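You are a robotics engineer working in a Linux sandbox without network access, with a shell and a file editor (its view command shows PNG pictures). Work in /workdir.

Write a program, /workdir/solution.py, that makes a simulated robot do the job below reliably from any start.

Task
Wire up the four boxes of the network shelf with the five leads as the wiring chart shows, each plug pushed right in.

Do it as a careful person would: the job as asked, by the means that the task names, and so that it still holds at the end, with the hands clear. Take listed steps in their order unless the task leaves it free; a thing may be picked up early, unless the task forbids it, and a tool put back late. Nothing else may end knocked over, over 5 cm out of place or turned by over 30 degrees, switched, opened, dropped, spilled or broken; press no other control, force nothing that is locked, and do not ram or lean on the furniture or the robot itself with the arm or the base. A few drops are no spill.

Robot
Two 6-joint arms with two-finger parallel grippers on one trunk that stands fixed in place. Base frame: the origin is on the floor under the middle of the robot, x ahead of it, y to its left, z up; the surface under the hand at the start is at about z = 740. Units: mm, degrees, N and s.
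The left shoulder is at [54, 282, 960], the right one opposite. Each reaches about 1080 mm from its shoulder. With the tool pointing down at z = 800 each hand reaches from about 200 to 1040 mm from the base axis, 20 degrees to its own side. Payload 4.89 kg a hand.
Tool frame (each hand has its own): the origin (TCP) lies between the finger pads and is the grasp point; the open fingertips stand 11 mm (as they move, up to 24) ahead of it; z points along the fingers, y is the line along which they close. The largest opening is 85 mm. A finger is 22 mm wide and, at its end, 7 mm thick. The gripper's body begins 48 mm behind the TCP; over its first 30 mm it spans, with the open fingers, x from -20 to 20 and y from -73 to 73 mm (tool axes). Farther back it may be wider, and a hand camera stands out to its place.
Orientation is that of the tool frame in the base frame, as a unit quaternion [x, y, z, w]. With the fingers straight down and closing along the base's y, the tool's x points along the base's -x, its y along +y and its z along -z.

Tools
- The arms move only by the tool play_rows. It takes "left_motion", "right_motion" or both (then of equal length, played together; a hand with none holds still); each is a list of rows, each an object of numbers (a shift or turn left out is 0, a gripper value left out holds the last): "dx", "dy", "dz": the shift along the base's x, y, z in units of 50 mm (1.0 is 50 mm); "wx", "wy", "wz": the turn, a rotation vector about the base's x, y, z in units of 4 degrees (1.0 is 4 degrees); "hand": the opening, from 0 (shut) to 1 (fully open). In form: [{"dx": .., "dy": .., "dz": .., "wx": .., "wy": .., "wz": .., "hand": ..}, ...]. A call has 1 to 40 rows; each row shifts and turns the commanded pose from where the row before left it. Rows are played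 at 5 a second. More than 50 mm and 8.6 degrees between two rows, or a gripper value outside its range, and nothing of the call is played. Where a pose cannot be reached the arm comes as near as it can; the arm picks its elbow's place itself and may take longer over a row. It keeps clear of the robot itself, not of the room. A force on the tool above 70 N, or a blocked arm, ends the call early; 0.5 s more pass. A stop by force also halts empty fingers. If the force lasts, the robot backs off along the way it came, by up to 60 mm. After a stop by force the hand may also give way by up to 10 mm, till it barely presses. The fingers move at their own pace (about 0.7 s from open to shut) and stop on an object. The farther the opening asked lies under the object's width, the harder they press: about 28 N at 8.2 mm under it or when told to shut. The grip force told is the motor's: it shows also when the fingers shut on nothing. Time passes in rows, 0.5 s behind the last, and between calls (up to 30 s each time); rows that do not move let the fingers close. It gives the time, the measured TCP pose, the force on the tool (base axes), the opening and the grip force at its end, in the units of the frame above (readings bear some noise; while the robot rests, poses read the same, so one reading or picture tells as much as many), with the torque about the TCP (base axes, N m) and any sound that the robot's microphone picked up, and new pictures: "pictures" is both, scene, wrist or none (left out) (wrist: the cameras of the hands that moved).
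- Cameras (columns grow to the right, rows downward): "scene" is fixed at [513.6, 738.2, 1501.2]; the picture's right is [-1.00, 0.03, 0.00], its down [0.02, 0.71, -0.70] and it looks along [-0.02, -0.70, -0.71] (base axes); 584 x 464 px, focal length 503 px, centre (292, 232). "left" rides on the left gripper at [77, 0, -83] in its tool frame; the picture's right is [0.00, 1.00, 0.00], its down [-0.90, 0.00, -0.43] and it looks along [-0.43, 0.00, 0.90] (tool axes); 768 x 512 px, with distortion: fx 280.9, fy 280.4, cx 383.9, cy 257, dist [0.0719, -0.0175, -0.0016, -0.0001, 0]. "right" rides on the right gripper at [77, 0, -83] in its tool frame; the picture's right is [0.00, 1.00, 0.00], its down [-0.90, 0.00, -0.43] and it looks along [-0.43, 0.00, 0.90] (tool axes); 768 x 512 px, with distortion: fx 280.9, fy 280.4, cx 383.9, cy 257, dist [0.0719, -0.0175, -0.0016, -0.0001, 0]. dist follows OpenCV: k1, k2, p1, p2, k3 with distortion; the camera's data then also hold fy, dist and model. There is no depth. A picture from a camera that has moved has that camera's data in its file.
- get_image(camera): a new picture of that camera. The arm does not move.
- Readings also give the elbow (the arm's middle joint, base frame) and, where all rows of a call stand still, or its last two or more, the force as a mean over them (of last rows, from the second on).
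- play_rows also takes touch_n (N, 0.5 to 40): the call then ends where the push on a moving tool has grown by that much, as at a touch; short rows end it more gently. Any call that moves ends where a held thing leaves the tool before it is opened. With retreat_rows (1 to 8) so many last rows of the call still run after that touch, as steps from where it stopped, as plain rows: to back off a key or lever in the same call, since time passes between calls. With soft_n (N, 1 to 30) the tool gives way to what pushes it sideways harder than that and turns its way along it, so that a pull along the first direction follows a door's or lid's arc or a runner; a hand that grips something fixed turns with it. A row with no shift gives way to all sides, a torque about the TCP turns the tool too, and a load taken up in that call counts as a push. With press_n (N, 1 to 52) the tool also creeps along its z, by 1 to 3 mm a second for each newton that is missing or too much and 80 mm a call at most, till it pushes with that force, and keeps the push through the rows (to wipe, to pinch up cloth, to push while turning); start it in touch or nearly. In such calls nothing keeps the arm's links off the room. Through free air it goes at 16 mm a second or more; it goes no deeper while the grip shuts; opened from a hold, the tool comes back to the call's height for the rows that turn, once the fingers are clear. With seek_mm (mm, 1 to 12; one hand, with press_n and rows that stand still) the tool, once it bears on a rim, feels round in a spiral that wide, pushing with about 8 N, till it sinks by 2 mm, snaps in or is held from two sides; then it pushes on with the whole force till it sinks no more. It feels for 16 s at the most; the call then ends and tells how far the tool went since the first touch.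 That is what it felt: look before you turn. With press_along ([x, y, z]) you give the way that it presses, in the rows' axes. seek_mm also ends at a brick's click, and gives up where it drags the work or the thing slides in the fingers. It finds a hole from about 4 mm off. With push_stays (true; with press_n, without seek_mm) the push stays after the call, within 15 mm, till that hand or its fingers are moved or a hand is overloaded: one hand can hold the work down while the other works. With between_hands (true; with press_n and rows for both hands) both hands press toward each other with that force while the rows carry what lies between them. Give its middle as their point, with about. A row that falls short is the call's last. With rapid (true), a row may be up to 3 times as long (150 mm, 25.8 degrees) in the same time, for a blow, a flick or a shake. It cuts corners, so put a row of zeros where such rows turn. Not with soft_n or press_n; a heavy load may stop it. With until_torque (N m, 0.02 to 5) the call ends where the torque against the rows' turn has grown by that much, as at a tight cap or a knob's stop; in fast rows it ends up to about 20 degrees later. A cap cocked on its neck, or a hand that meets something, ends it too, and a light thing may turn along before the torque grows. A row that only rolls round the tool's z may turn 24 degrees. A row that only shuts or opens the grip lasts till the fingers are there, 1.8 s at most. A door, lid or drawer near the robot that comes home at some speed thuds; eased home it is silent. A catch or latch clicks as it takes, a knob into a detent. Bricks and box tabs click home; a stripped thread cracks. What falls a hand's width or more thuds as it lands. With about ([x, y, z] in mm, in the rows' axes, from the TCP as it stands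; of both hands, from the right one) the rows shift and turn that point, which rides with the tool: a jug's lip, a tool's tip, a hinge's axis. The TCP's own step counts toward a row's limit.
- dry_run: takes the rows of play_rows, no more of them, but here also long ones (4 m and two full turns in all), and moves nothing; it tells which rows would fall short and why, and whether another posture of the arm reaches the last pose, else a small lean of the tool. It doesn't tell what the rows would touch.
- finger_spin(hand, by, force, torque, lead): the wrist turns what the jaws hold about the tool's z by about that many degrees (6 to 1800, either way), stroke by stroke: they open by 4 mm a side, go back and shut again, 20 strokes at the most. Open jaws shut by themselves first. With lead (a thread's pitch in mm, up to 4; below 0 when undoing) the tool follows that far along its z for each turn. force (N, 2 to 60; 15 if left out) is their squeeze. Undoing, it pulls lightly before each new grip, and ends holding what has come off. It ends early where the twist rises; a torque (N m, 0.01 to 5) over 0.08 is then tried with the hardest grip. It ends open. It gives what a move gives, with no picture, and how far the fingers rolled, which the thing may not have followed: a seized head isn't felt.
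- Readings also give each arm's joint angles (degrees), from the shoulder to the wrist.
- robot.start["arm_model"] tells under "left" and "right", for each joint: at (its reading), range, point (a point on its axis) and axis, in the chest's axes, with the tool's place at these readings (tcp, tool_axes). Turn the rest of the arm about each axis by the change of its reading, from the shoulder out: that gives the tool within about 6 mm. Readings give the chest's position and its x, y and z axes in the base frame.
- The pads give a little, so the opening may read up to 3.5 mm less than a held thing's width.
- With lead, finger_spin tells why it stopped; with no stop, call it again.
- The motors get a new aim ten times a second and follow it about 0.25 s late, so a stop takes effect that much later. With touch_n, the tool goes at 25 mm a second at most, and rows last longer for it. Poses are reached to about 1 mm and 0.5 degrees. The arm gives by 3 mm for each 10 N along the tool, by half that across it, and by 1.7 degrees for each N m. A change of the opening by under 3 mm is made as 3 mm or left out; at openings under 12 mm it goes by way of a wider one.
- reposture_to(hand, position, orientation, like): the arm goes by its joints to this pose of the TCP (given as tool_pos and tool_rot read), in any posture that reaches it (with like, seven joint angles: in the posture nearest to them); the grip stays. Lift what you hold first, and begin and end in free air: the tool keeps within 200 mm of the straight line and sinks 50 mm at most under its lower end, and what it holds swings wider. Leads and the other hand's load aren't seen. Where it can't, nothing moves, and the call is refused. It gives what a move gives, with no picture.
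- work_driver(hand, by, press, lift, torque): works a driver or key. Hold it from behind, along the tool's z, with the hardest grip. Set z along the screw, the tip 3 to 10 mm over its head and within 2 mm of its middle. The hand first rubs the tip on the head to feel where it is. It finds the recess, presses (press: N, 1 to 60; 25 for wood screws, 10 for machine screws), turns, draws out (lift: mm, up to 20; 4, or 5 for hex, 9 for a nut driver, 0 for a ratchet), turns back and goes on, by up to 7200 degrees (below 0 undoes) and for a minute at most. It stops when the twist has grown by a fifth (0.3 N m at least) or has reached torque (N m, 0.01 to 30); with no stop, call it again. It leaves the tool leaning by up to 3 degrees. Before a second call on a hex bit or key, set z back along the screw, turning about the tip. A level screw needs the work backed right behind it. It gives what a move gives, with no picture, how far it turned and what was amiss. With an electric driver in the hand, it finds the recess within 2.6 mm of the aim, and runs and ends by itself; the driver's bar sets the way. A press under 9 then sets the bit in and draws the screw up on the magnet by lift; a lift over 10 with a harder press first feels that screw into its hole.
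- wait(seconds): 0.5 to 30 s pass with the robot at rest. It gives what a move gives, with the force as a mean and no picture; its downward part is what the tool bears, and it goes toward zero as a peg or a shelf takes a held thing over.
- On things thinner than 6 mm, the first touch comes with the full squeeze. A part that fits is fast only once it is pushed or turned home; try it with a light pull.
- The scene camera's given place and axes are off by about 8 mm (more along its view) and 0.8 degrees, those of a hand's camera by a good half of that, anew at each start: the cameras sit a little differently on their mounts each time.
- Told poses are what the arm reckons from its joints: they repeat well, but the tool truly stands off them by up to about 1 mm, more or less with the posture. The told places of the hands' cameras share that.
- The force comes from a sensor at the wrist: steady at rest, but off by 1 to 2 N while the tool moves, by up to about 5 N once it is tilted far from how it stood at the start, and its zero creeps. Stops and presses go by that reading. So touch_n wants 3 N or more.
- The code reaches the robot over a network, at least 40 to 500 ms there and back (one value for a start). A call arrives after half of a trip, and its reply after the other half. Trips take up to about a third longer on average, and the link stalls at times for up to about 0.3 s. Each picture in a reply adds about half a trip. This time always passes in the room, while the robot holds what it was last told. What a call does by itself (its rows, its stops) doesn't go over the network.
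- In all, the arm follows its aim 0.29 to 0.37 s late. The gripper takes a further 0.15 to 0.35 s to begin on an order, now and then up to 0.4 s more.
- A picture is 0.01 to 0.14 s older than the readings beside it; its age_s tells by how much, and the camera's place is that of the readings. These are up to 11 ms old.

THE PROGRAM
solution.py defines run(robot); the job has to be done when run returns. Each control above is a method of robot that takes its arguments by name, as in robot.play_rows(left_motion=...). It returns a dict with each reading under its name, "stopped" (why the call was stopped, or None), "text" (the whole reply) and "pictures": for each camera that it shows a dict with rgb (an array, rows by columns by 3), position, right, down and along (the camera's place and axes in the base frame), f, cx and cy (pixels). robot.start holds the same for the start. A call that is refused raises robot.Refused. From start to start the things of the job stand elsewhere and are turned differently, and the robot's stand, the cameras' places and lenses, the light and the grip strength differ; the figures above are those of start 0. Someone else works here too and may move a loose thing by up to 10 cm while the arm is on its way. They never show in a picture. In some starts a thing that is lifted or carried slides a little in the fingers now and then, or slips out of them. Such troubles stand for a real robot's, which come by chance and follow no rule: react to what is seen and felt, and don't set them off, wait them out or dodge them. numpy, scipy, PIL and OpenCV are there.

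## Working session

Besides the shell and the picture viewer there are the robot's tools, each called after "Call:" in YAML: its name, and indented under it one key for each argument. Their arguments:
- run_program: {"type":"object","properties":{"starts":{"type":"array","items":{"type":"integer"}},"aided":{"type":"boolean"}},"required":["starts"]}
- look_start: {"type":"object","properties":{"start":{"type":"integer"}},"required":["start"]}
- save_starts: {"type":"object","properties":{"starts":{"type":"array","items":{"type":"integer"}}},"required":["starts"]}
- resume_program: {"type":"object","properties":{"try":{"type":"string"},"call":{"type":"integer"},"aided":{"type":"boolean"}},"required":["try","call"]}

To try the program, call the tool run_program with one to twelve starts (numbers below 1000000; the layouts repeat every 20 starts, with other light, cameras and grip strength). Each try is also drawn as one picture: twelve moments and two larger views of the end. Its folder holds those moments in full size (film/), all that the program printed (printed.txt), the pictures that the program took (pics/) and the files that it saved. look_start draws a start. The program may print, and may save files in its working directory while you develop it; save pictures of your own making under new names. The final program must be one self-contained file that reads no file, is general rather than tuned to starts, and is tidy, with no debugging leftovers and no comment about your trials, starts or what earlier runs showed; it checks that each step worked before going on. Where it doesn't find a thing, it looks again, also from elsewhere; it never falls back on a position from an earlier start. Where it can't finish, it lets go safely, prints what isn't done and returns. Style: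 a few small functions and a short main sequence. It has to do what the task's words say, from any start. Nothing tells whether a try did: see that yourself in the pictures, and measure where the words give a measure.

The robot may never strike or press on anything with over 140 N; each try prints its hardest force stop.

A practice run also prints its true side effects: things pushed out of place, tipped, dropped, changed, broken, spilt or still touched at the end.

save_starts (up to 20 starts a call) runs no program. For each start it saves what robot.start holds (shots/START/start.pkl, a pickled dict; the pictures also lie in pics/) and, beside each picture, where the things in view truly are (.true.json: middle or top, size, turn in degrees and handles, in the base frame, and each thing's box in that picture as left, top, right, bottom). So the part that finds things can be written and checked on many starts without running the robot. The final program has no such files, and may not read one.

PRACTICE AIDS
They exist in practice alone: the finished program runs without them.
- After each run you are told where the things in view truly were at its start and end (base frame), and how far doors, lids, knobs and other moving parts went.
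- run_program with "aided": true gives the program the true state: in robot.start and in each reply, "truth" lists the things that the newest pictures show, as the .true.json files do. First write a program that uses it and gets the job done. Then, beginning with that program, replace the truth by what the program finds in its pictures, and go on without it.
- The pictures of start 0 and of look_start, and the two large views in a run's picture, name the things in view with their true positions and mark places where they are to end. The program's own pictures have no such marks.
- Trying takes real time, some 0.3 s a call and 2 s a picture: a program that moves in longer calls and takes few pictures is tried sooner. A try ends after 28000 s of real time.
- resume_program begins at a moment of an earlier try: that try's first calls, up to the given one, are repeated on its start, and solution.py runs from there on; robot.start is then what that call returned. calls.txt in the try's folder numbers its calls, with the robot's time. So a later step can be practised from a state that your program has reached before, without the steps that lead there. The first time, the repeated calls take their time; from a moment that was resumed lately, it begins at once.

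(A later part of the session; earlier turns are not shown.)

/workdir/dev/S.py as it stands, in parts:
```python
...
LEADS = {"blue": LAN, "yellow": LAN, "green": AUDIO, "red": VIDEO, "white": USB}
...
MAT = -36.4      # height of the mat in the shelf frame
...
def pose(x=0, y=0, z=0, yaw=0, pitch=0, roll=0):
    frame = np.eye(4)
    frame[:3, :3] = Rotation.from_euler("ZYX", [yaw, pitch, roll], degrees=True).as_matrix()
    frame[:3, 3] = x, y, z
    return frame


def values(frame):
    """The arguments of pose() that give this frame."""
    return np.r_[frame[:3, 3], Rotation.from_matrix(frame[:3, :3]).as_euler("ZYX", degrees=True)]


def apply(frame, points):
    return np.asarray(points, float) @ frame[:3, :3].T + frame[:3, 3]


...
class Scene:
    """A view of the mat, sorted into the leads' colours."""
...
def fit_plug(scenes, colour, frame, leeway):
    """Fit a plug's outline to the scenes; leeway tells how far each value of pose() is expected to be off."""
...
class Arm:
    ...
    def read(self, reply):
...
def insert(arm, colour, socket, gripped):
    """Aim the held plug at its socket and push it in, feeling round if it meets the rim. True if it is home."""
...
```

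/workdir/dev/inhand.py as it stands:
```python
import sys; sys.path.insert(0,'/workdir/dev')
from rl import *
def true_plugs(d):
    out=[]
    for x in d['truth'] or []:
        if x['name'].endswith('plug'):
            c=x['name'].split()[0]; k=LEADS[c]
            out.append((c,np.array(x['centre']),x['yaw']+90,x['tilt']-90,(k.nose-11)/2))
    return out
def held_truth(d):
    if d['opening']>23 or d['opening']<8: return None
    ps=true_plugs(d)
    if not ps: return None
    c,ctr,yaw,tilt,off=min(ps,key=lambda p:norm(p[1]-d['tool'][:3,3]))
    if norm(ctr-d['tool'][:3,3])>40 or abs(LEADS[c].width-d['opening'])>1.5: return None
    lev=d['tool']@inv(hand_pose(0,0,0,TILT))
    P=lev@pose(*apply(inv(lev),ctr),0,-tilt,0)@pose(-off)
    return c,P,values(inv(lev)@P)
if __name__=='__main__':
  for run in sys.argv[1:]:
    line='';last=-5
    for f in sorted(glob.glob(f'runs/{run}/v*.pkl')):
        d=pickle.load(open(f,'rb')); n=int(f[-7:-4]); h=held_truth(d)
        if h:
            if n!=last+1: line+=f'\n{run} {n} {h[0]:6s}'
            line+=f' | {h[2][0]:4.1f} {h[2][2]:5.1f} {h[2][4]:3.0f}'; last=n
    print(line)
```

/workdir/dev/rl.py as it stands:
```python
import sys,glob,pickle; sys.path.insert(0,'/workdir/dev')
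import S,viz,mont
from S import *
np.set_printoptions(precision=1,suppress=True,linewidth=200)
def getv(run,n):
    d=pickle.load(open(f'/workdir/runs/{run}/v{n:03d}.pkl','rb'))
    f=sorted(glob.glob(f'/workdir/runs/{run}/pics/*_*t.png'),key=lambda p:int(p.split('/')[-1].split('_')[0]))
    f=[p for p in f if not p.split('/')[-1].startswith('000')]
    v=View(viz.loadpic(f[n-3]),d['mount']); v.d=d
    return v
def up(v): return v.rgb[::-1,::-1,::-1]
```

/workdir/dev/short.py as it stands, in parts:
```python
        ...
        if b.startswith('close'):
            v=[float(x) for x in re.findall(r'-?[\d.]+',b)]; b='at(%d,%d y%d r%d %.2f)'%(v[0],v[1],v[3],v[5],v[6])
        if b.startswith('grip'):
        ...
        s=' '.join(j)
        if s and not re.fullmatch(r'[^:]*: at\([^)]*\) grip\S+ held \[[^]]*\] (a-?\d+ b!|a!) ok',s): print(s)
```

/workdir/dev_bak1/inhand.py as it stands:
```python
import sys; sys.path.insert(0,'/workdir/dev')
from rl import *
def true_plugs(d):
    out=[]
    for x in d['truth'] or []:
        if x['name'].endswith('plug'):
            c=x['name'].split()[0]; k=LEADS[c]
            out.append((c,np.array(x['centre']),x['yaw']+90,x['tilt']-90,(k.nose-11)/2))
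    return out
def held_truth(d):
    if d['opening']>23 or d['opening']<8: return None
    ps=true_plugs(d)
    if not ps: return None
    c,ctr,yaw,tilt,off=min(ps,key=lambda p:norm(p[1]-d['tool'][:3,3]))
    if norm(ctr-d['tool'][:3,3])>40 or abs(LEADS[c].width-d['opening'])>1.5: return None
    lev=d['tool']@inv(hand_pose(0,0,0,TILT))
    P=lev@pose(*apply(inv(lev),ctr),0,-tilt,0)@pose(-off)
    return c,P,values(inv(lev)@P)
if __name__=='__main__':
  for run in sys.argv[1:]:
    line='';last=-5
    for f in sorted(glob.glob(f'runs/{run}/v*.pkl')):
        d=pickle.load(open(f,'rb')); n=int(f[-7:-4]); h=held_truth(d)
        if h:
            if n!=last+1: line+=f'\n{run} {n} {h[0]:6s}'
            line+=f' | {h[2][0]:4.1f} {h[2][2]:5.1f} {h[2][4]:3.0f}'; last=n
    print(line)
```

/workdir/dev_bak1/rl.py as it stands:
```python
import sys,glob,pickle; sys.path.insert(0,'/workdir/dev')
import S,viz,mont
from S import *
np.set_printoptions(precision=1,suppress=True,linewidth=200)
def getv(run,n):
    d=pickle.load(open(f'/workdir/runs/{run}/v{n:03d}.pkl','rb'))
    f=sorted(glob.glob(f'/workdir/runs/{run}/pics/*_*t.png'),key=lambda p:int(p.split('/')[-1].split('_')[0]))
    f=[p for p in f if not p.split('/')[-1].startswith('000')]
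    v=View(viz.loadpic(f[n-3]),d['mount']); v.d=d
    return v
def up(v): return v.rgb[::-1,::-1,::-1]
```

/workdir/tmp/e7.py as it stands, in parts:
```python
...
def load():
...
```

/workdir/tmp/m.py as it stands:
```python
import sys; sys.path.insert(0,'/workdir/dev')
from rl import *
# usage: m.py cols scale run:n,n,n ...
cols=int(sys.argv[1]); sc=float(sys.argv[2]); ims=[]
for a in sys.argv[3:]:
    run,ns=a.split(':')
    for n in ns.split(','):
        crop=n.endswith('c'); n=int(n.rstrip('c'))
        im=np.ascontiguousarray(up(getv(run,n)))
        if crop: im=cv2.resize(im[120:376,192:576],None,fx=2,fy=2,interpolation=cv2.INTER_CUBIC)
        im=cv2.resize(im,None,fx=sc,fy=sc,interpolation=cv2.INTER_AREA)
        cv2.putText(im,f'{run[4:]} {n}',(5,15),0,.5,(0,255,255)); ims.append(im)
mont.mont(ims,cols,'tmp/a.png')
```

Call:
run_program:
  starts: [3,5,7,8,9,10]
  aided: true

```text
start 3: the program ran to its end; ended at 887 s after 521 calls; force stops 0; side effects: none; picture: runs/013_start3/film.png
truly, at the start (base frame, mm): blue network lead middle [554.0, 170.0, 750.0]; blue network plug middle [659.0, 206.0, 754.0], turned -90.0 degrees; blue network plug middle [659.0, 134.0, 754.0], turned -90.0 degrees; yellow network lead middle [554.0, 310.0, 750.0]; yellow network plug middle [659.0, 346.0, 754.0], turned -90.0 degrees; yellow network plug middle [659.0, 274.0, 754.0], turned -90.0 degrees; green audio lead middle [554.0, 29.0, 750.0]; green audio plug middle [660.0, 66.0, 753.0], turned -90.0 degrees; green audio plug middle [660.0, -6.0, 753.0], turned -90.0 degrees; red video lead middle [554.0, -250.0, 750.0]; red video plug middle [657.0, -214.0, 753.0], turned -90.0 degrees; red video plug middle [657.0, -286.0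, 753.0], turned -90.0 degrees; white usb lead middle [554.0, -111.0, 750.0]; white usb plug middle [657.0, -74.0, 752.0], turned -90.0 degrees; white usb plug middle [657.0, -146.0, 752.0], turned -90.0 degrees; network shelf middle [775.0, 30.0, 798.0], turned -90.0 degrees
truly, at the end (base frame, mm): blue network lead middle [612.0, 203.0, 765.0]; blue network plug middle [712.0, 272.0, 784.0], turned -89.0 degrees; blue network plug middle [714.0, 144.0, 784.0], turned -89.0 degrees; yellow network lead middle [615.0, 128.0, 767.0]; yellow network plug middle [713.0, 212.0, 784.0], turned -89.0 degrees; yellow network plug middle [715.0, 53.0, 784.0], turned -89.0 degrees; green audio lead middle [634.0, -80.0, 777.0]; green audio plug middle [718.0, -180.0, 784.0], turned -90.0 degrees; green audio plug middle [716.0, 18.0, 784.0], turned -89.0 degrees; red video lead middle [630.0, -135.0, 772.0]; red video plug middle [714.0, -17.0, 784.0], turned -89.0 degrees; white usb lead middle [619.0, -132.0, 766.0]; white usb plug middle [714.0, -53.0, 784.0], turned -89.0 degrees; white usb plug middle [716.0, -215.0, 784.0], turned -89.0 degrees
All ten plugs are home.

start 5: the program ran to its end; ended at 847 s after 470 calls; force stops 0; side effects: none; picture: runs/013_start5/film.png
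truly, at the start (base frame, mm): blue network lead middle [599.0, 167.0, 750.0]; blue network plug middle [705.0, 204.0, 754.0], turned -89.0 degrees; blue network plug middle [706.0, 132.0, 754.0], turned -89.0 degrees; yellow network lead middle [598.0, 307.0, 750.0]; yellow network plug middle [703.0, 344.0, 754.0], turned -89.0 degrees; yellow network plug middle [704.0, 272.0, 754.0], turned -89.0 degrees; green audio lead middle [602.0, 26.0, 750.0]; green audio plug middle [707.0, 64.0, 753.0], turned -89.0 degrees; green audio plug middle [708.0, -8.0, 753.0], turned -89.0 degrees; red video lead middle [605.0, -253.0, 750.0]; red video plug middle [709.0, -216.0, 753.0], turned -89.0 degrees; red video plug middle [710.0, -288.0, 753.0], turned -89.0 degrees; white usb lead middle [604.0, -114.0, 750.0]; white usb plug middle [707.0, -76.0, 752.0], turned -89.0 degrees; white usb plug middle [708.0, -148.0, 752.0], turned -89.0 degrees; black project board middle [698.0, 28.0, 751.0], turned -89.0 degrees
truly, at the end (base frame, mm): blue network lead middle [655.0, 202.0, 766.0]; blue network plug middle [755.0, 271.0, 784.0], turned -89.0 degrees; blue network plug middle [758.0, 143.0, 784.0], turned -89.0 degrees; yellow network lead middle [659.0, 130.0, 767.0]; yellow network plug middle [756.0, 211.0, 784.0], turned -89.0 degrees; yellow network plug middle [759.0, 52.0, 784.0], turned -89.0 degrees; green audio lead middle [680.0, -83.0, 778.0]; green audio plug middle [765.0, -180.0, 784.0], turned -90.0 degrees; green audio plug middle [761.0, 17.0, 784.0], turned -88.0 degrees; red video lead middle [676.0, -136.0, 771.0]; red video plug middle [759.0, -17.0, 784.0], turned -88.0 degrees; red video plug middle [763.0, -251.0, 784.0], turned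 -90.0 degrees; white usb lead middle [665.0, -133.0, 765.0]; white usb plug middle [759.0, -54.0, 783.0], turned -88.0 degrees; white usb plug middle [763.0, -215.0, 784.0], turned -89.0 degrees
All ten plugs are home.

start 7: the program ran to its end; ended at 772 s after 430 calls; force stops 0; side effects: none; picture: runs/013_start7/film.png
truly, at the start (base frame, mm): blue network lead middle [554.0, 120.0, 750.0]; blue network plug middle [659.0, 156.0, 754.0], turned -90.0 degrees; blue network plug middle [659.0, 84.0, 754.0], turned -90.0 degrees; yellow network lead middle [554.0, 260.0, 750.0]; yellow network plug middle [659.0, 296.0, 754.0], turned -90.0 degrees; yellow network plug middle [659.0, 224.0, 754.0], turned -90.0 degrees; green audio lead middle [554.0, -20.0, 750.0]; green audio plug middle [660.0, 16.0, 753.0], turned -90.0 degrees; green audio plug middle [660.0, -56.0, 753.0], turned -90.0 degrees; red video lead middle [554.0, -300.0, 750.0]; red video plug middle [658.0, -264.0, 753.0], turned -90.0 degrees; red video plug middle [658.0, -336.0, 753.0], turned -90.0 degrees; white usb lead middle [554.0, -160.0, 750.0]; white usb plug middle [658.0, -124.0, 752.0], turned -90.0 degrees; white usb plug middle [658.0, -196.0, 752.0], turned -90.0 degrees; black project board middle [650.0, -20.0, 751.0], turned -90.0 degrees
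truly, at the end (base frame, mm): blue network lead middle [610.0, 154.0, 766.0]; blue network plug middle [711.0, 223.0, 784.0], turned -89.0 degrees; blue network plug middle [712.0, 95.0, 784.0], turned -89.0 degrees; yellow network lead middle [613.0, 83.0, 768.0]; yellow network plug middle [711.0, 163.0, 784.0], turned -89.0 degrees; yellow network plug middle [713.0, 4.0, 784.0], turned -89.0 degrees; green audio lead middle [627.0, -131.0, 779.0]; green audio plug middle [716.0, -229.0, 784.0], turned -90.0 degrees; green audio plug middle [714.0, -32.0, 784.0], turned -89.0 degrees; red video lead middle [627.0, -184.0, 771.0]; red video plug middle [712.0, -67.0, 784.0], turned -89.0 degrees; red video plug middle [714.0, -300.0, 784.0], turned -91.0 degrees; white usb lead middle [616.0, -182.0, 765.0]; white usb plug middle [712.0, -103.0, 783.0], turned -89.0 degrees; white usb plug middle [714.0, -265.0, 784.0], turned -89.0 degrees
All ten plugs are home.

start 8: the program ran to its end; ended at 1527 s after 700 calls; force stops 1, the hardest at 70 N; side effects: none; picture: runs/013_start8/film.png
truly, at the start (base frame, mm): blue network lead middle [554.0, 170.0, 750.0]; blue network plug middle [659.0, 206.0, 754.0], turned -90.0 degrees; blue network plug middle [659.0, 134.0, 754.0], turned -90.0 degrees; yellow network lead middle [554.0, 310.0, 750.0]; yellow network plug middle [659.0, 346.0, 754.0], turned -90.0 degrees; yellow network plug middle [659.0, 274.0, 754.0], turned -90.0 degrees; green audio lead middle [554.0, 29.0, 750.0]; green audio plug middle [660.0, 66.0, 753.0], turned -90.0 degrees; green audio plug middle [660.0, -6.0, 753.0], turned -90.0 degrees; red video lead middle [554.0, -250.0, 750.0]; red video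 plug middle [657.0, -214.0, 753.0], turned -90.0 degrees; red video plug middle [657.0, -286.0, 753.0], turned -90.0 degrees; white usb lead middle [554.0, -111.0, 750.0]; white usb plug middle [657.0, -74.0, 752.0], turned -90.0 degrees; white usb plug middle [657.0, -146.0, 752.0], turned -90.0 degrees; black project board middle [650.0, 30.0, 751.0], turned -90.0 degrees
truly, at the end (base frame, mm): blue network lead middle [554.0, 170.0, 750.0]; blue network plug middle [659.0, 206.0, 754.0], turned -90.0 degrees; blue network plug middle [659.0, 134.0, 754.0], turned -90.0 degrees; yellow network lead middle [554.0, 310.0, 750.0]; yellow network plug middle [660.0, 346.0, 754.0], turned -90.0 degrees; yellow network plug middle [660.0, 274.0, 754.0], turned -89.0 degrees; green audio lead middle [615.0, -33.0, 757.0]; green audio plug middle [712.0, 18.0, 784.0], turned -89.0 degrees; green audio plug middle [689.0, 11.0, 753.0], turned -38.0 degrees; red video lead middle [586.0, -252.0, 759.0]; red video plug middle [711.0, -251.0, 784.0], turned -90.0 degrees; red video plug middle [659.0, -287.0, 753.0], turned -85.0 degrees; white usb lead middle [614.0, -133.0, 766.0]; white usb plug middle [710.0, -53.0, 784.0], turned -90.0 degrees; white usb plug middle [710.0, -215.0, 784.0], turned -90.0 degrees
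Stopped, because too many attempts failed. Not done: blue lead to NETWORK SWITCH 3, blue lead to DRIVE BOX LAN, yellow lead to NETWORK SWITCH 1, yellow lead to MINI PC LAN, green lead to DESK SWITCH AUDIO, red lead to MINI PC VIDEO.

start 9: the program ran to its end; ended at 834 s after 427 calls; force stops 0; side effects: none; picture: runs/013_start9/film.png
truly, at the start (base frame, mm): blue network lead middle [465.0, 167.0, 750.0]; blue network plug middle [570.0, 204.0, 754.0], turned -90.0 degrees; blue network plug middle [571.0, 132.0, 754.0], turned -90.0 degrees; yellow network lead middle [464.0, 307.0, 750.0]; yellow network plug middle [570.0, 344.0, 754.0], turned -90.0 degrees; yellow network plug middle [570.0, 272.0, 754.0], turned -90.0 degrees; green audio lead middle [465.0, 27.0, 750.0]; green audio plug middle [572.0, 64.0, 753.0], turned -90.0 degrees; green audio plug middle [572.0, -8.0, 753.0], turned -90.0 degrees; red video lead middle [467.0, -252.0, 750.0]; red video plug middle [570.0, -216.0, 753.0], turned -90.0 degrees; red video plug middle [571.0, -288.0, 753.0], turned -90.0 degrees; white usb lead middle [466.0, -113.0, 750.0]; white usb plug middle [570.0, -76.0, 752.0], turned -90.0 degrees; white usb plug middle [570.0, -148.0, 752.0], turned -90.0 degrees; network shelf middle [687.0, 28.0, 798.0], turned -90.0 degrees
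truly, at the end (base frame, mm): blue network lead middle [523.0, 203.0, 765.0]; blue network plug middle [624.0, 271.0, 783.0], turned -90.0 degrees; blue network plug middle [624.0, 143.0, 784.0], turned -90.0 degrees; yellow network lead middle [525.0, 132.0, 768.0]; yellow network plug middle [624.0, 211.0, 784.0], turned -90.0 degrees; yellow network plug middle [625.0, 52.0, 784.0], turned -90.0 degrees; green audio lead middle [542.0, -80.0, 777.0]; green audio plug middle [625.0, -180.0, 784.0], turned -91.0 degrees; green audio plug middle [625.0, 17.0, 784.0], turned -89.0 degrees; red video lead middle [537.0, -135.0, 772.0]; red video plug middle [622.0, -18.0, 784.0], turned -89.0 degrees; red video plug middle [623.0, -251.0, 784.0], turned -91.0 degrees; white usb lead middle [526.0, -133.0, 766.0]; white usb plug middle [623.0, -53.0, 784.0], turned -90.0 degrees; white usb plug middle [623.0, -215.0, 784.0], turned -90.0 degrees; teal t-shirt middle [758.0, 623.0, 784.0], its own corners (two of the hem, then the upper outer ends) [[750.0, 717.0, 743.0], [777.0, 613.0, 742.0], [629.0, 704.0, 752.0], [817.0, 692.0, 741.0]], the middle of its top edge [726.0, 513.0, 744.0], 12% lying open
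All ten plugs are home.

start 10: the program ran to its end; ended at 663 s after 380 calls; force stops 0; side effects: none; picture: runs/013_start10/film.png
truly, at the start (base frame, mm): blue network lead middle [599.0, 221.0, 750.0]; blue network plug middle [704.0, 259.0, 754.0], turned -89.0 degrees; blue network plug middle [705.0, 187.0, 754.0], turned -89.0 degrees; yellow network lead middle [596.0, 361.0, 750.0]; yellow network plug middle [701.0, 399.0, 754.0], turned -89.0 degrees; yellow network plug middle [703.0, 327.0, 754.0], turned -89.0 degrees; green audio lead middle [602.0, 81.0, 750.0]; green audio plug middle [707.0, 119.0, 753.0], turned -89.0 degrees; green audio plug middle [709.0, 47.0, 753.0], turned -89.0 degrees; red video lead middle [607.0, -198.0, 750.0]; red video plug middle [710.0, -161.0, 753.0], turned -89.0 degrees; red video plug middle [711.0, -233.0, 753.0], turned -89.0 degrees; white usb lead middle [604.0, -59.0, 750.0]; white usb plug middle [707.0, -21.0, 752.0], turned -89.0 degrees; white usb plug middle [709.0, -93.0, 752.0], turned -89.0 degrees
truly, at the end (base frame, mm): blue network lead middle [656.0, 257.0, 765.0]; blue network plug middle [757.0, 327.0, 783.0], turned -88.0 degrees; blue network plug middle [759.0, 199.0, 784.0], turned -89.0 degrees; yellow network lead middle [659.0, 188.0, 767.0]; yellow network plug middle [758.0, 267.0, 784.0], turned -89.0 degrees; yellow network plug middle [759.0, 109.0, 784.0], turned -91.0 degrees; green audio lead middle [676.0, -27.0, 778.0]; green audio plug middle [765.0, -124.0, 784.0], turned -89.0 degrees; green audio plug middle [762.0, 73.0, 784.0], turned -89.0 degrees; red video lead middle [675.0, -83.0, 771.0]; red video plug middle [759.0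, 37.0, 783.0], turned -84.0 degrees; red video plug middle [764.0, -195.0, 784.0], turned -90.0 degrees; white usb lead middle [666.0, -78.0, 766.0]; white usb plug middle [761.0, 2.0, 784.0], turned -89.0 degrees; white usb plug middle [763.0, -159.0, 784.0], turned -89.0 degrees
All ten plugs are home.
```

```bash
cd /workdir; python - <<'EOF'
s=open('dev/short.py').read()
s=s.replace("b='at(%d,%d y%d r%d %.2f)'%(v[0],v[1],v[3],v[5],v[6])","b='at(%d,%d,%d y%d p%d r%d %.2f)'%tuple(v)")
s=s.replace("        if s and not re","        s=re.sub(r'^(c\\d+ p\\d+ . \\w+ \\S+) at\\([^)]*\\) grip\\S+ DROP (\\S+) \\w+ FAILED \\S+ None',r'\\1 DROP \\2',s).replace('held ','').replace('BLOCKED ','B')\n        if s and not re").replace("grip\\S+ held \\[","grip\\S+ \\[")
open('dev/short.py','w').write(s)
EOF
python dev/short.py 013 | cut -c1-240; grep -h seated runs/013_start10/log.txt | cut -d']' -f2 | tr '\n' ';'
```

```text
== 013_start10
c105 p30 r red -243: DROP 0.64
c173 p42 r green 39: DROP 0.99
c192 p45 r green -169: at(-51,-168,-28 y-46 p5 r74 0.91) grip10.4 [-1.4 0.2 -2.5] a-15 [-1.6 0 0] a-12 [-1.4 0.4 -7] a-6 b! ok
c247 p56 l yellow 246: DROP 0.69
c290 p64 l blue 178: DROP 0.35
c309 p67 l blue 203: at(-49,202,-28 y17 p-2 r1 0.94) grip15.2 [-0.6 0.4 3.5] a-8 b-4 c! ok
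== 013_start3
c150 p38 r green 39: at(-63,38,-30 y-4 p0 r0 0.92) grip10.8 [-0.4 0.1 -1] a-12 [-0.6 0.1 -1] a-13 [-0.8 0.1 -1.5] a-4 b2 c! ok
c227 p52 l blue 180: DROP 0.24
c246 p55 l blue 196: at(-49,195,-28 y14 p-2 r0 0.93) grip15.3 [-0.8 0.5 4.5] a-13 [-0.6 0.1 1] a-14 [-0.6 0.5 5] a-6 b! ok
c278 p62 l yellow 286: DROP 0.45
c297 p65 l yellow 264: at(-68,237,0 y52 p-12 r-61 0.93) grip16.4 FAILED 16.4 None
c314 p69 l yellow 266: at(-69,237,0 y53 p-13 r9 0.93) grip16.4 FAILED 16.4 None
c331 p73 l yellow 266: at(-69,237,0 y53 p-13 r-71 0.92) grip16.0 FAILED 16.0 None
c348 p77 l yellow 261: at(-67,236,0 y53 p-13 r-7 0.92) grip16.0 FAILED 16.0 None
c365 p81 l yellow 261: at(-67,235,0 y52 p-14 r-6 0.92) grip16.0 FAILED 16.0 None
c382 p85 l yellow 244: at(-67,234,0 y52 p-16 r-5 0.93) grip15.5 [-0.2 0.3 3] a-11 [-0 0.4 3.5] a-12 [0.2 0.2 1.5] a-10 [0 0 0] a-10 [-0.2 0.3 2.5] a-13 [-0 0.3 2.5] a-11 [-0 0.3 2.5] a-11 [-0 0.3 3] a-13 [-0 0.3 2.5] a-13 FAILED 15.3 None P
c442 p98 l yellow 258: DROP 0.6 (none p102) AGAIN
c465 p103 l yellow 214: at(-61,212,-27 y23 p-3 r3 0.91) grip15.3 [-0.4 0.8 7.5] a-13 [-0.8 0.8 7.5] a-14 [-1 0.8 7.5] a-6 b! ok
== 013_start5
c104 p30 r red -244: DROP 0.78
c169 p42 r green 38: DROP 0.3
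c188 p45 r green -33: at(-57,-31,-3 y-34 p3 r70 0.80) grip10.7 notrack [1.4 1.1 -19] FAILED 10.7 None PUT(-80,32 r0) AGAIN
c216 p51 r green 36: DROP 0.57 AGAIN
c239 p56 r green -111: at(-66,-106,-16 y-52 p11 r-41 0.90) grip0.0 FAILED 0.0 None
c303 p69 l yellow 247: DROP 0.4
c322 p72 l yellow 157: at(-51,155,-30 y-13 p-2 r3 0.92) B12 B12 B12 grip2.3 z4.9 PUT(-80,144 r0)
c357 p76 l yellow 138: at(-80,137,-29 y-6 p1 r6 0.91) grip14.8 z1.1 DROP 0.4 carry FAILED 0.0 None
== 013_start7
c37 p18 r green -36: DROP 0.95
c81 p26 r red -316: DROP 0.21
c100 p29 r red -311: at(-60,-309,-29 y5 p-1 r10 0.94) grip20.0 [-0.4 0.4 4] a-6 b-4 c! ok
c148 p38 r red -243: DROP 0.3
c167 p41 r red -196: at(-37,-195,-29 y9 p-2 r5 0.95) grip0.0 z7.6 FAILED 0.0 None AGAIN
c186 p46 r red -190: at(-37,-189,-29 y7 p-2 r13 0.94) grip20.0 z6.4 DROP 0.8 carry FAILED 0.0 None AGAIN
c209 p51 r red -56: at(-71,-55,-24 y55 p26 r-1 0.95) grip20.0 [-1.2 0.4 -7] a-11 [-1 0.4 -6] a-10 [-1.6 0.4 -6] a-3 b! ok
c264 p62 r green 39: DROP 0.99
c283 p65 r green -178: at(-54,-176,-27 y-53 p-5 r41 0.91) grip11.2 [-3.2 0.6 5.5] a-17 [-2.6 0.5 5] a-16 [-2 0.4 3.5] a-5 b! ok
== 013_start8
c23 p12 l green -36: DROP 0.9
c147 p38 r green -13: at(-59,-14,-30 y20 p0 r0 0.92) grip2.8 z8.5 FAILED 2.8 None
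c162 p41 r green -23: at(-53,-22,-31 y14 p4 r-46 0.82) STOP stopped in row 1 (right hand): the force on the tool passed its l grip13.2 z6.1 FAILED 13.2 stopped in row 1 (righ AGAIN
c181 p46 r green -21: at(-44,-22,-32 y11 p7 r-73 0.82) grip10.9 FAILED 10.9 stopped in row 1 (righ PUT(-80,-58 r0) SNAG AGAIN
c203 p51 r green -19: at(-45,-22,-30 y14 p0 r-50 0.86) B21 B22 grip0.0 z2.1
c228 p55 r green -24: at(-43,-23,-31 y14 p5 r-50 0.83) B23 B25 grip0.0 z1.8
c252 p59 r green -25: at(-43,-24,-32 y15 p7 r-45 0.82) B30 B30 grip0.0 z1.9 AGAIN AGAIN
c279 p65 r green -25: at(-42,-23,-31 y15 p6 r-45 0.81) B29 B30 grip0.0 z1.8 AGAIN AGAIN
c306 p71 r green -25: at(-41,-24,-31 y13 p5 r-15 0.83) B29 B30 grip0.0 z1.9 AGAIN
c331 p76 r green -24: at(-40,-22,-34 y13 p12 r-49 0.78) grip10.9 FAILED 10.9 stopped in row 1 (righ PUT(-80,-58 r0) SNAG AGAIN
c353 p81 r green -22: at(-41,-22,-31 y16 p1 r-81 0.83) grip10.9 FAILED 10.9 stopped in row 1 (righ PUT(-80,-64 r0) SNAG
c373 p85 r green -22: at(-41,-21,-31 y24 p1 r-75 0.84) grip10.9 FAILED 10.9 stopped in row 1 (righ PUT(-80,18 r0) SNAG
c393 p89 r green -18: at(-40,-21,-29 y32 p-2 r67 0.85) grip10.9 z-1.9 FAILED 10.9 stopped in row 1 (righ PUT(-80,12 r0) SNAG AGAIN
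c415 p94 r green -24: at(-40,-19,-30 y38 p0 r-52 0.85) grip10.9 FAILED 10.9 stopped in row 1 (righ PUT(-80,4 r0) SNAG AGAIN
c437 p99 r green -28: at(-38,-19,-30 y43 p0 r-84 0.85) grip10.9 FAILED 10.9 stopped in row 1 (righ PUT(-80,-2 r0) SNAG
c457 p103 r green -26: at(-37,-19,-31 y47 p2 r-53 0.85) grip10.9 z1.1 FAILED 10.9 stopped in row 1 (righ PUT(-80,-8 r0) SNAG
c477 p107 r green -26: at(-38,-19,-29 y52 p4 r-60 0.84) grip2.5 z11.8 FAILED 2.5 None AGAIN AGAIN
c498 p113 r green -25: at(-38,-19,-29 y52 p4 r1 0.83) grip2.5 z8.7 FAILED 2.5 None AGAIN AGAIN
c519 p119 r green -24: at(-37,-19,-29 y52 p3 r2 0.83) grip2.5 z9.9 FAILED 2.5 None AGAIN
c538 p124 r green -25: at(-38,-19,-29 y52 p3 r5 0.83) grip2.5 z9.8 FAILED 2.5 None AGAIN
c557 p129 r green -24: at(-38,-19,-29 y52 p3 r2 0.83) grip2.5 z11.4 FAILED 2.5 None
c574 p133 r green -25: at(-37,-19,-29 y52 p4 r2 0.83) grip2.5 z10.4 FAILED 2.5 None
c591 p137 r green -25: at(-37,-19,-29 y52 p3 r-25 0.84) grip2.5 z9.7 FAILED 2.5 None AGAIN
c610 p142 r green -26: at(-37,-19,-29 y52 p1 r1 0.84) grip2.5 z11.6 FAILED 2.5 None AGAIN
c629 p147 r green -26: at(-37,-19,-29 y52 p3 r-25 0.84) grip2.5 z10.7 FAILED 2.5 None
c646 p151 r green -26: at(-37,-19,-29 y52 p4 r-61 0.84) grip2.8 z14.5 FAILED 2.8 None
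c663 p155 r green -26: at(-37,-19,-29 y52 p2 r62 0.83) grip2.5 z7.5 FAILED 2.5 None AGAIN AGAIN
c684 p161 r green -25: at(-37,-19,-30 y52 p1 r-54 0.85) grip2.5 z8.2 FAILED 2.5 None
== 013_start9
c82 p26 r white -105: DROP 0.36
c101 p29 r white -96: at(-61,-95,-27 y0 p-7 r62 0.86) grip16.1 [-5.1 1.4 12.5] a-14 [-5.1 1.4 12.5] a-14 [-4.9 1.3 12] a-12 [0 0 0] a-8 b-8 [-4.7 1.2 11] a-14 [-5.1 1.3 11.5] a-15 [-4.9 1.3 11.5] a-12 [-3.4 0.7 6] a-9 [-4.5 1.1 10] a-14 FAI
c188 p48 r red -243: DROP 0.43
c207 p51 r red -156: at(-48,-154,-27 y16 p1 r10 0.94) grip20.0 z3.9 [-1.4 0.2 2] a-8 b-6 [-0.2 0 -0.5] a-9 [-0.4 0 -0.5] a-5 b! ok
c330 p74 l blue 178: DROP 0.46
c349 p77 l blue 210: at(-49,209,-28 y19 p-2 r0 0.93) grip14.7 [-0.4 0.5 5] a-12 [-0.4 0.4 3.5] a-12 [0.2 0.5 5] a-5 b! ok
   seated NETWORK SWITCH 3 0.1 0.94 ;   seated DRIVE BOX LAN -1.2 0.88 ;   seated NETWORK SWITCH 1 -0.3 0.91 ;   seated MINI PC LAN 1.6 0.88 ;   seated MINI PC AUDIO -1.2 0.88 ;   seated MINI PC VIDEO 0.8 0.89 ;   seated MINI PC USB -0.4 0.89 ;   seated DESK SWITCH AUDIO 0.0 0.92 ;   seated DESK SWITCH VIDEO B 0.8 0.95 ;   seated DESK SWITCH USB B 0.1 0.93 ;
```

```bash
cd /workdir; sed -n '/^\[23 /,/^\[66 /p' runs/013_start8/log.txt | grep -E 'survey|JOB|close' | cut -c1-330; python tmp/m.py 4 0.48 013_start8:38,40c,45c,55 013_start3:68c,88c 013_start9:32c,33c
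```

```text
[23 40s p12] survey blue [-63. 177.   1.   0.] 0.94; blue [-63. 105.   2.   0.] 0.92; yellow [-64. 317.   3.   0.] 0.91; yellow [-64. 245.   3.   0.] 0.90; green [-63.  36.   0.   0.] 0.86; green [-63. -36.  -0.   0.] 0.84; red [ -63. -317.   -1.    0.] 0.95; red [ -63. -245.   -1.    0.] 0.94; white [ -62. -105.   -1.    0.] 0.
[23 40s p12] JOB left green -36 MINI PC AUDIO
[30 58s p14]   close [-62.5 -35.6 -30.9   0.8   0.    0. ] 0.93
[42 82s p15] survey blue [-63. 177.   2.   0.] 0.94; blue [-63. 105.   1.   0.] 0.92; yellow [-63. 318.   3.   0.] 0.92; yellow [-63. 245.   3.   0.] 0.90; green [-62.  36.   0.   0.] 0.86; green [-58. -12.  11.   0.] 0.84; red [ -63. -317.   -1.    0.] 0.95; red [ -63. -244.   -1.    0.] 0.95; white [ -62. -105.   -1.    0.] 0.
[42 82s p15] JOB left green -12 MINI PC AUDIO
[50 97s p18]   close [-62.9  35.9 -30.2   1.2   1.5 -60.6] 0.9
[66 136s p20] survey blue [-64. 177.   1.   0.] 0.94; blue [-64. 105.   2.   0.] 0.92; yellow [-64. 317.   2.   0.] 0.92; yellow [-64. 245.   3.   0.] 0.90; green [-58. -15.  19.   0.] 0.75; red [ -63. -317.   -1.    0.] 0.95; red [ -63. -244.   -1.    0.] 0.95; white [ -62. -105.   -1.    0.] 0.88; white [ -62. -177.   -1.    0
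```

View /workdir/tmp/a.png

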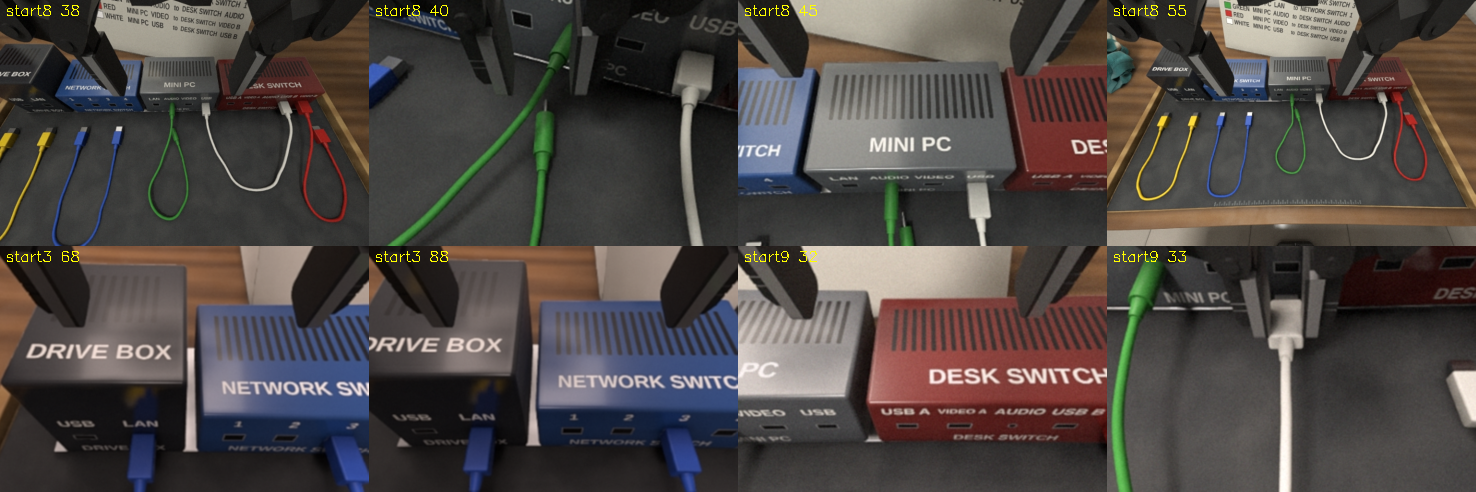

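```bash
cd /workdir; cat > tmp/f2.py <<'EOF'
import sys,time,re; sys.path.insert(0,'/workdir/dev')
from inhand import *
out=[]
for run in sorted(sum([glob.glob(f'runs/{a}*') for a in sys.argv[1:]],[])):
    run=run[5:]; seen=[]
    for l in open(f'runs/{run}/log.txt'):
        if 'JOB' in l: c=l.split()[5]
        if '  close' in l:
            v=np.array([float(x) for x in re.findall(r'-?[\d.]+',l.split('close')[1])]); n=int(re.search(r'p(\d+)\]',l)[1])
            if v[4]==0 and v[5]==0 or any(norm(v[:3]-s)<8 for s in seen): continue
            seen.append(v[:3])
            vs=[getv(run,k) for k in (n-1,n)]; sh=vs[1].d['shelf']
            P=[p for w in vs for p in true_plugs(w.d) if p[0]==c]; P=min(P,key=lambda p:norm(apply(inv(sh),p[1])-v[:3]))
            yaw=(P[2]-values(sh)[3]+90)%180-90
            T=values(pose(*apply(inv(sh),P[1]),yaw,-P[3])@pose(-P[4]))[:5]
            for w in vs: w.d['truth']=None
            out.append((run,n,c,T,v,vs))
pickle.dump(out,open('tmp/two.pkl','wb'))
EOF
python tmp/f2.py 013; cat > tmp/f3.py <<'EOF'
import sys; sys.path.insert(0,'/workdir/dev')
from inhand import *
for run,n,c,T,v,vs in pickle.load(open('tmp/two.pkl','rb')):
    sh=vs[1].d['shelf']; sc=[Scene(w,sh) for w in vs]; rest=MAT+LEADS[c].height/2
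    flat=fit_plug(sc,c,sh@pose(v[0],v[1],rest,v[3]),(8,8,0,25,0,0))
    print(run[4:],n,c,'true up %.1f p %d'%(T[2]-rest,T[4]),'err',v[:5]-T,'roll %d'%v[5],v[6],'flat %.2f'%flat.match)
EOF
python tmp/f3.py
```

```text
start10 36 red true up 0.8 p 0 err [-1.5 -0.7  0.5  0.1 -2.5] roll 4 0.94 flat 0.92
start10 48 green true up 0.8 p 0 err [-0.1  1.6  2.1  0.8  5.3] roll 74 0.91 flat 0.87
start10 62 yellow true up 2.9 p 13 err [-1.3 -0.   1.4  2.3  4.1] roll 7 0.92 flat 0.81
start10 70 blue true up -0.2 p 0 err [-1.8 -0.3  1.9  0.7 -2.2] roll 1 0.94 flat 0.91
start3 58 blue true up -0.3 p 0 err [-0.3 -0.3  1.8  0.5 -2. ] roll 0 0.93 flat 0.91
start3 68 yellow true up 29.6 p -11 err [-0.6 -1.2  0.7  4.  -1.2] roll -61 0.93 flat 0.37
start3 101 yellow true up 2.8 p 12 err [-0.1 -0.8  1.   0.  -1.1] roll 0 0.92 flat 0.79
start3 106 yellow true up 0.7 p 2 err [-1.3 -0.7  1.5  0.1 -5. ] roll 3 0.91 flat 0.88
start5 36 red true up -0.6 p 0 err [-1.9  1.1  1.4 -0.1 -1.9] roll -1 0.95 flat 0.94
start5 48 green true up 29.2 p -9 err [-2.3  3.4 -1.5  1.1 13.8] roll 70 0.8 flat 0.64
start5 54 green true up -1.6 p 0 err [-1.9  0.9  3.3 -0.3 -1.9] roll -77 0.89 flat 0.86
start5 59 green true up 13.6 p 15 err [-0.1  1.3  1.3 -0.6 -3.5] roll -41 0.9 flat 0.73
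start5 63 green true up 3.7 p 21 err [-0.1  2.2  2.  -1.7 -7.1] roll 42 0.89 flat 0.82
start5 75 yellow true up -0.0 p 1 err [-0.3  0.5 -0.1  1.  -3.6] roll 3 0.92 flat 0.92
start5 79 yellow true up -0.0 p 2 err [-0.5  0.5  0.1  0.9 -0.9] roll 6 0.91 flat 0.90
start5 83 yellow true up 2.1 p 13 err [-0.4  0.4  0.5  1.4  0.8] roll 5 0.94 flat 0.88
start7 24 green true up 1.4 p 0 err [-3.  -1.2 -0.4  0.8  0.4] roll -52 0.91 flat 0.88
start7 32 red true up 0.4 p 0 err [-2.9 -1.3  1.3  0.5 -1.3] roll 10 0.94 flat 0.91
start7 44 red true up 0.4 p 0 err [-2.9 -1.5  1.3  0.4 -2.6] roll 5 0.95 flat 0.92
start7 54 red true up 5.8 p 24 err [-2.  -1.6  0.5 -0.4  1.5] roll -1 0.95 flat 0.76
start7 68 green true up 1.4 p 1 err [-2.4 -0.   1.8 -1.6 -6.2] roll 41 0.91 flat 0.88
start8 18 green true up 0.2 p 0 err [-0.4  1.2  0.5  1.2  1.5] roll -60 0.9 flat 0.90
start8 44 green true up -1.1 p 0 err [-1.1  0.2  0.6  1.6  4.4] roll -46 0.82 flat 0.81
start8 49 green true up -0.1 p 0 err [-0.5 -0.1 -1.9  1.7  7.4] roll -73 0.82 flat 0.82
start8 116 green true up -0.1 p 0 err [-0.7 -0.4  1.6  1.5  4. ] roll 1 0.83 flat 0.82
start9 32 white true up -1.1 p 0 err [-1.4  0.9  5.8 -1.1 -7.6] roll 62 0.86 flat 0.85
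start9 46 white true up -1.1 p 0 err [0.  1.2 2.3 0.6 0.9] roll 12 0.89 flat 0.86
start9 54 red true up 0.7 p 5 err [-1.2  0.7  2.3  0.  -3.2] roll 10 0.94 flat 0.86
start9 80 blue true up -0.6 p 0 err [-1.2 -0.8  1.8  0.6 -2.3] roll 0 0.93 flat 0.92
```

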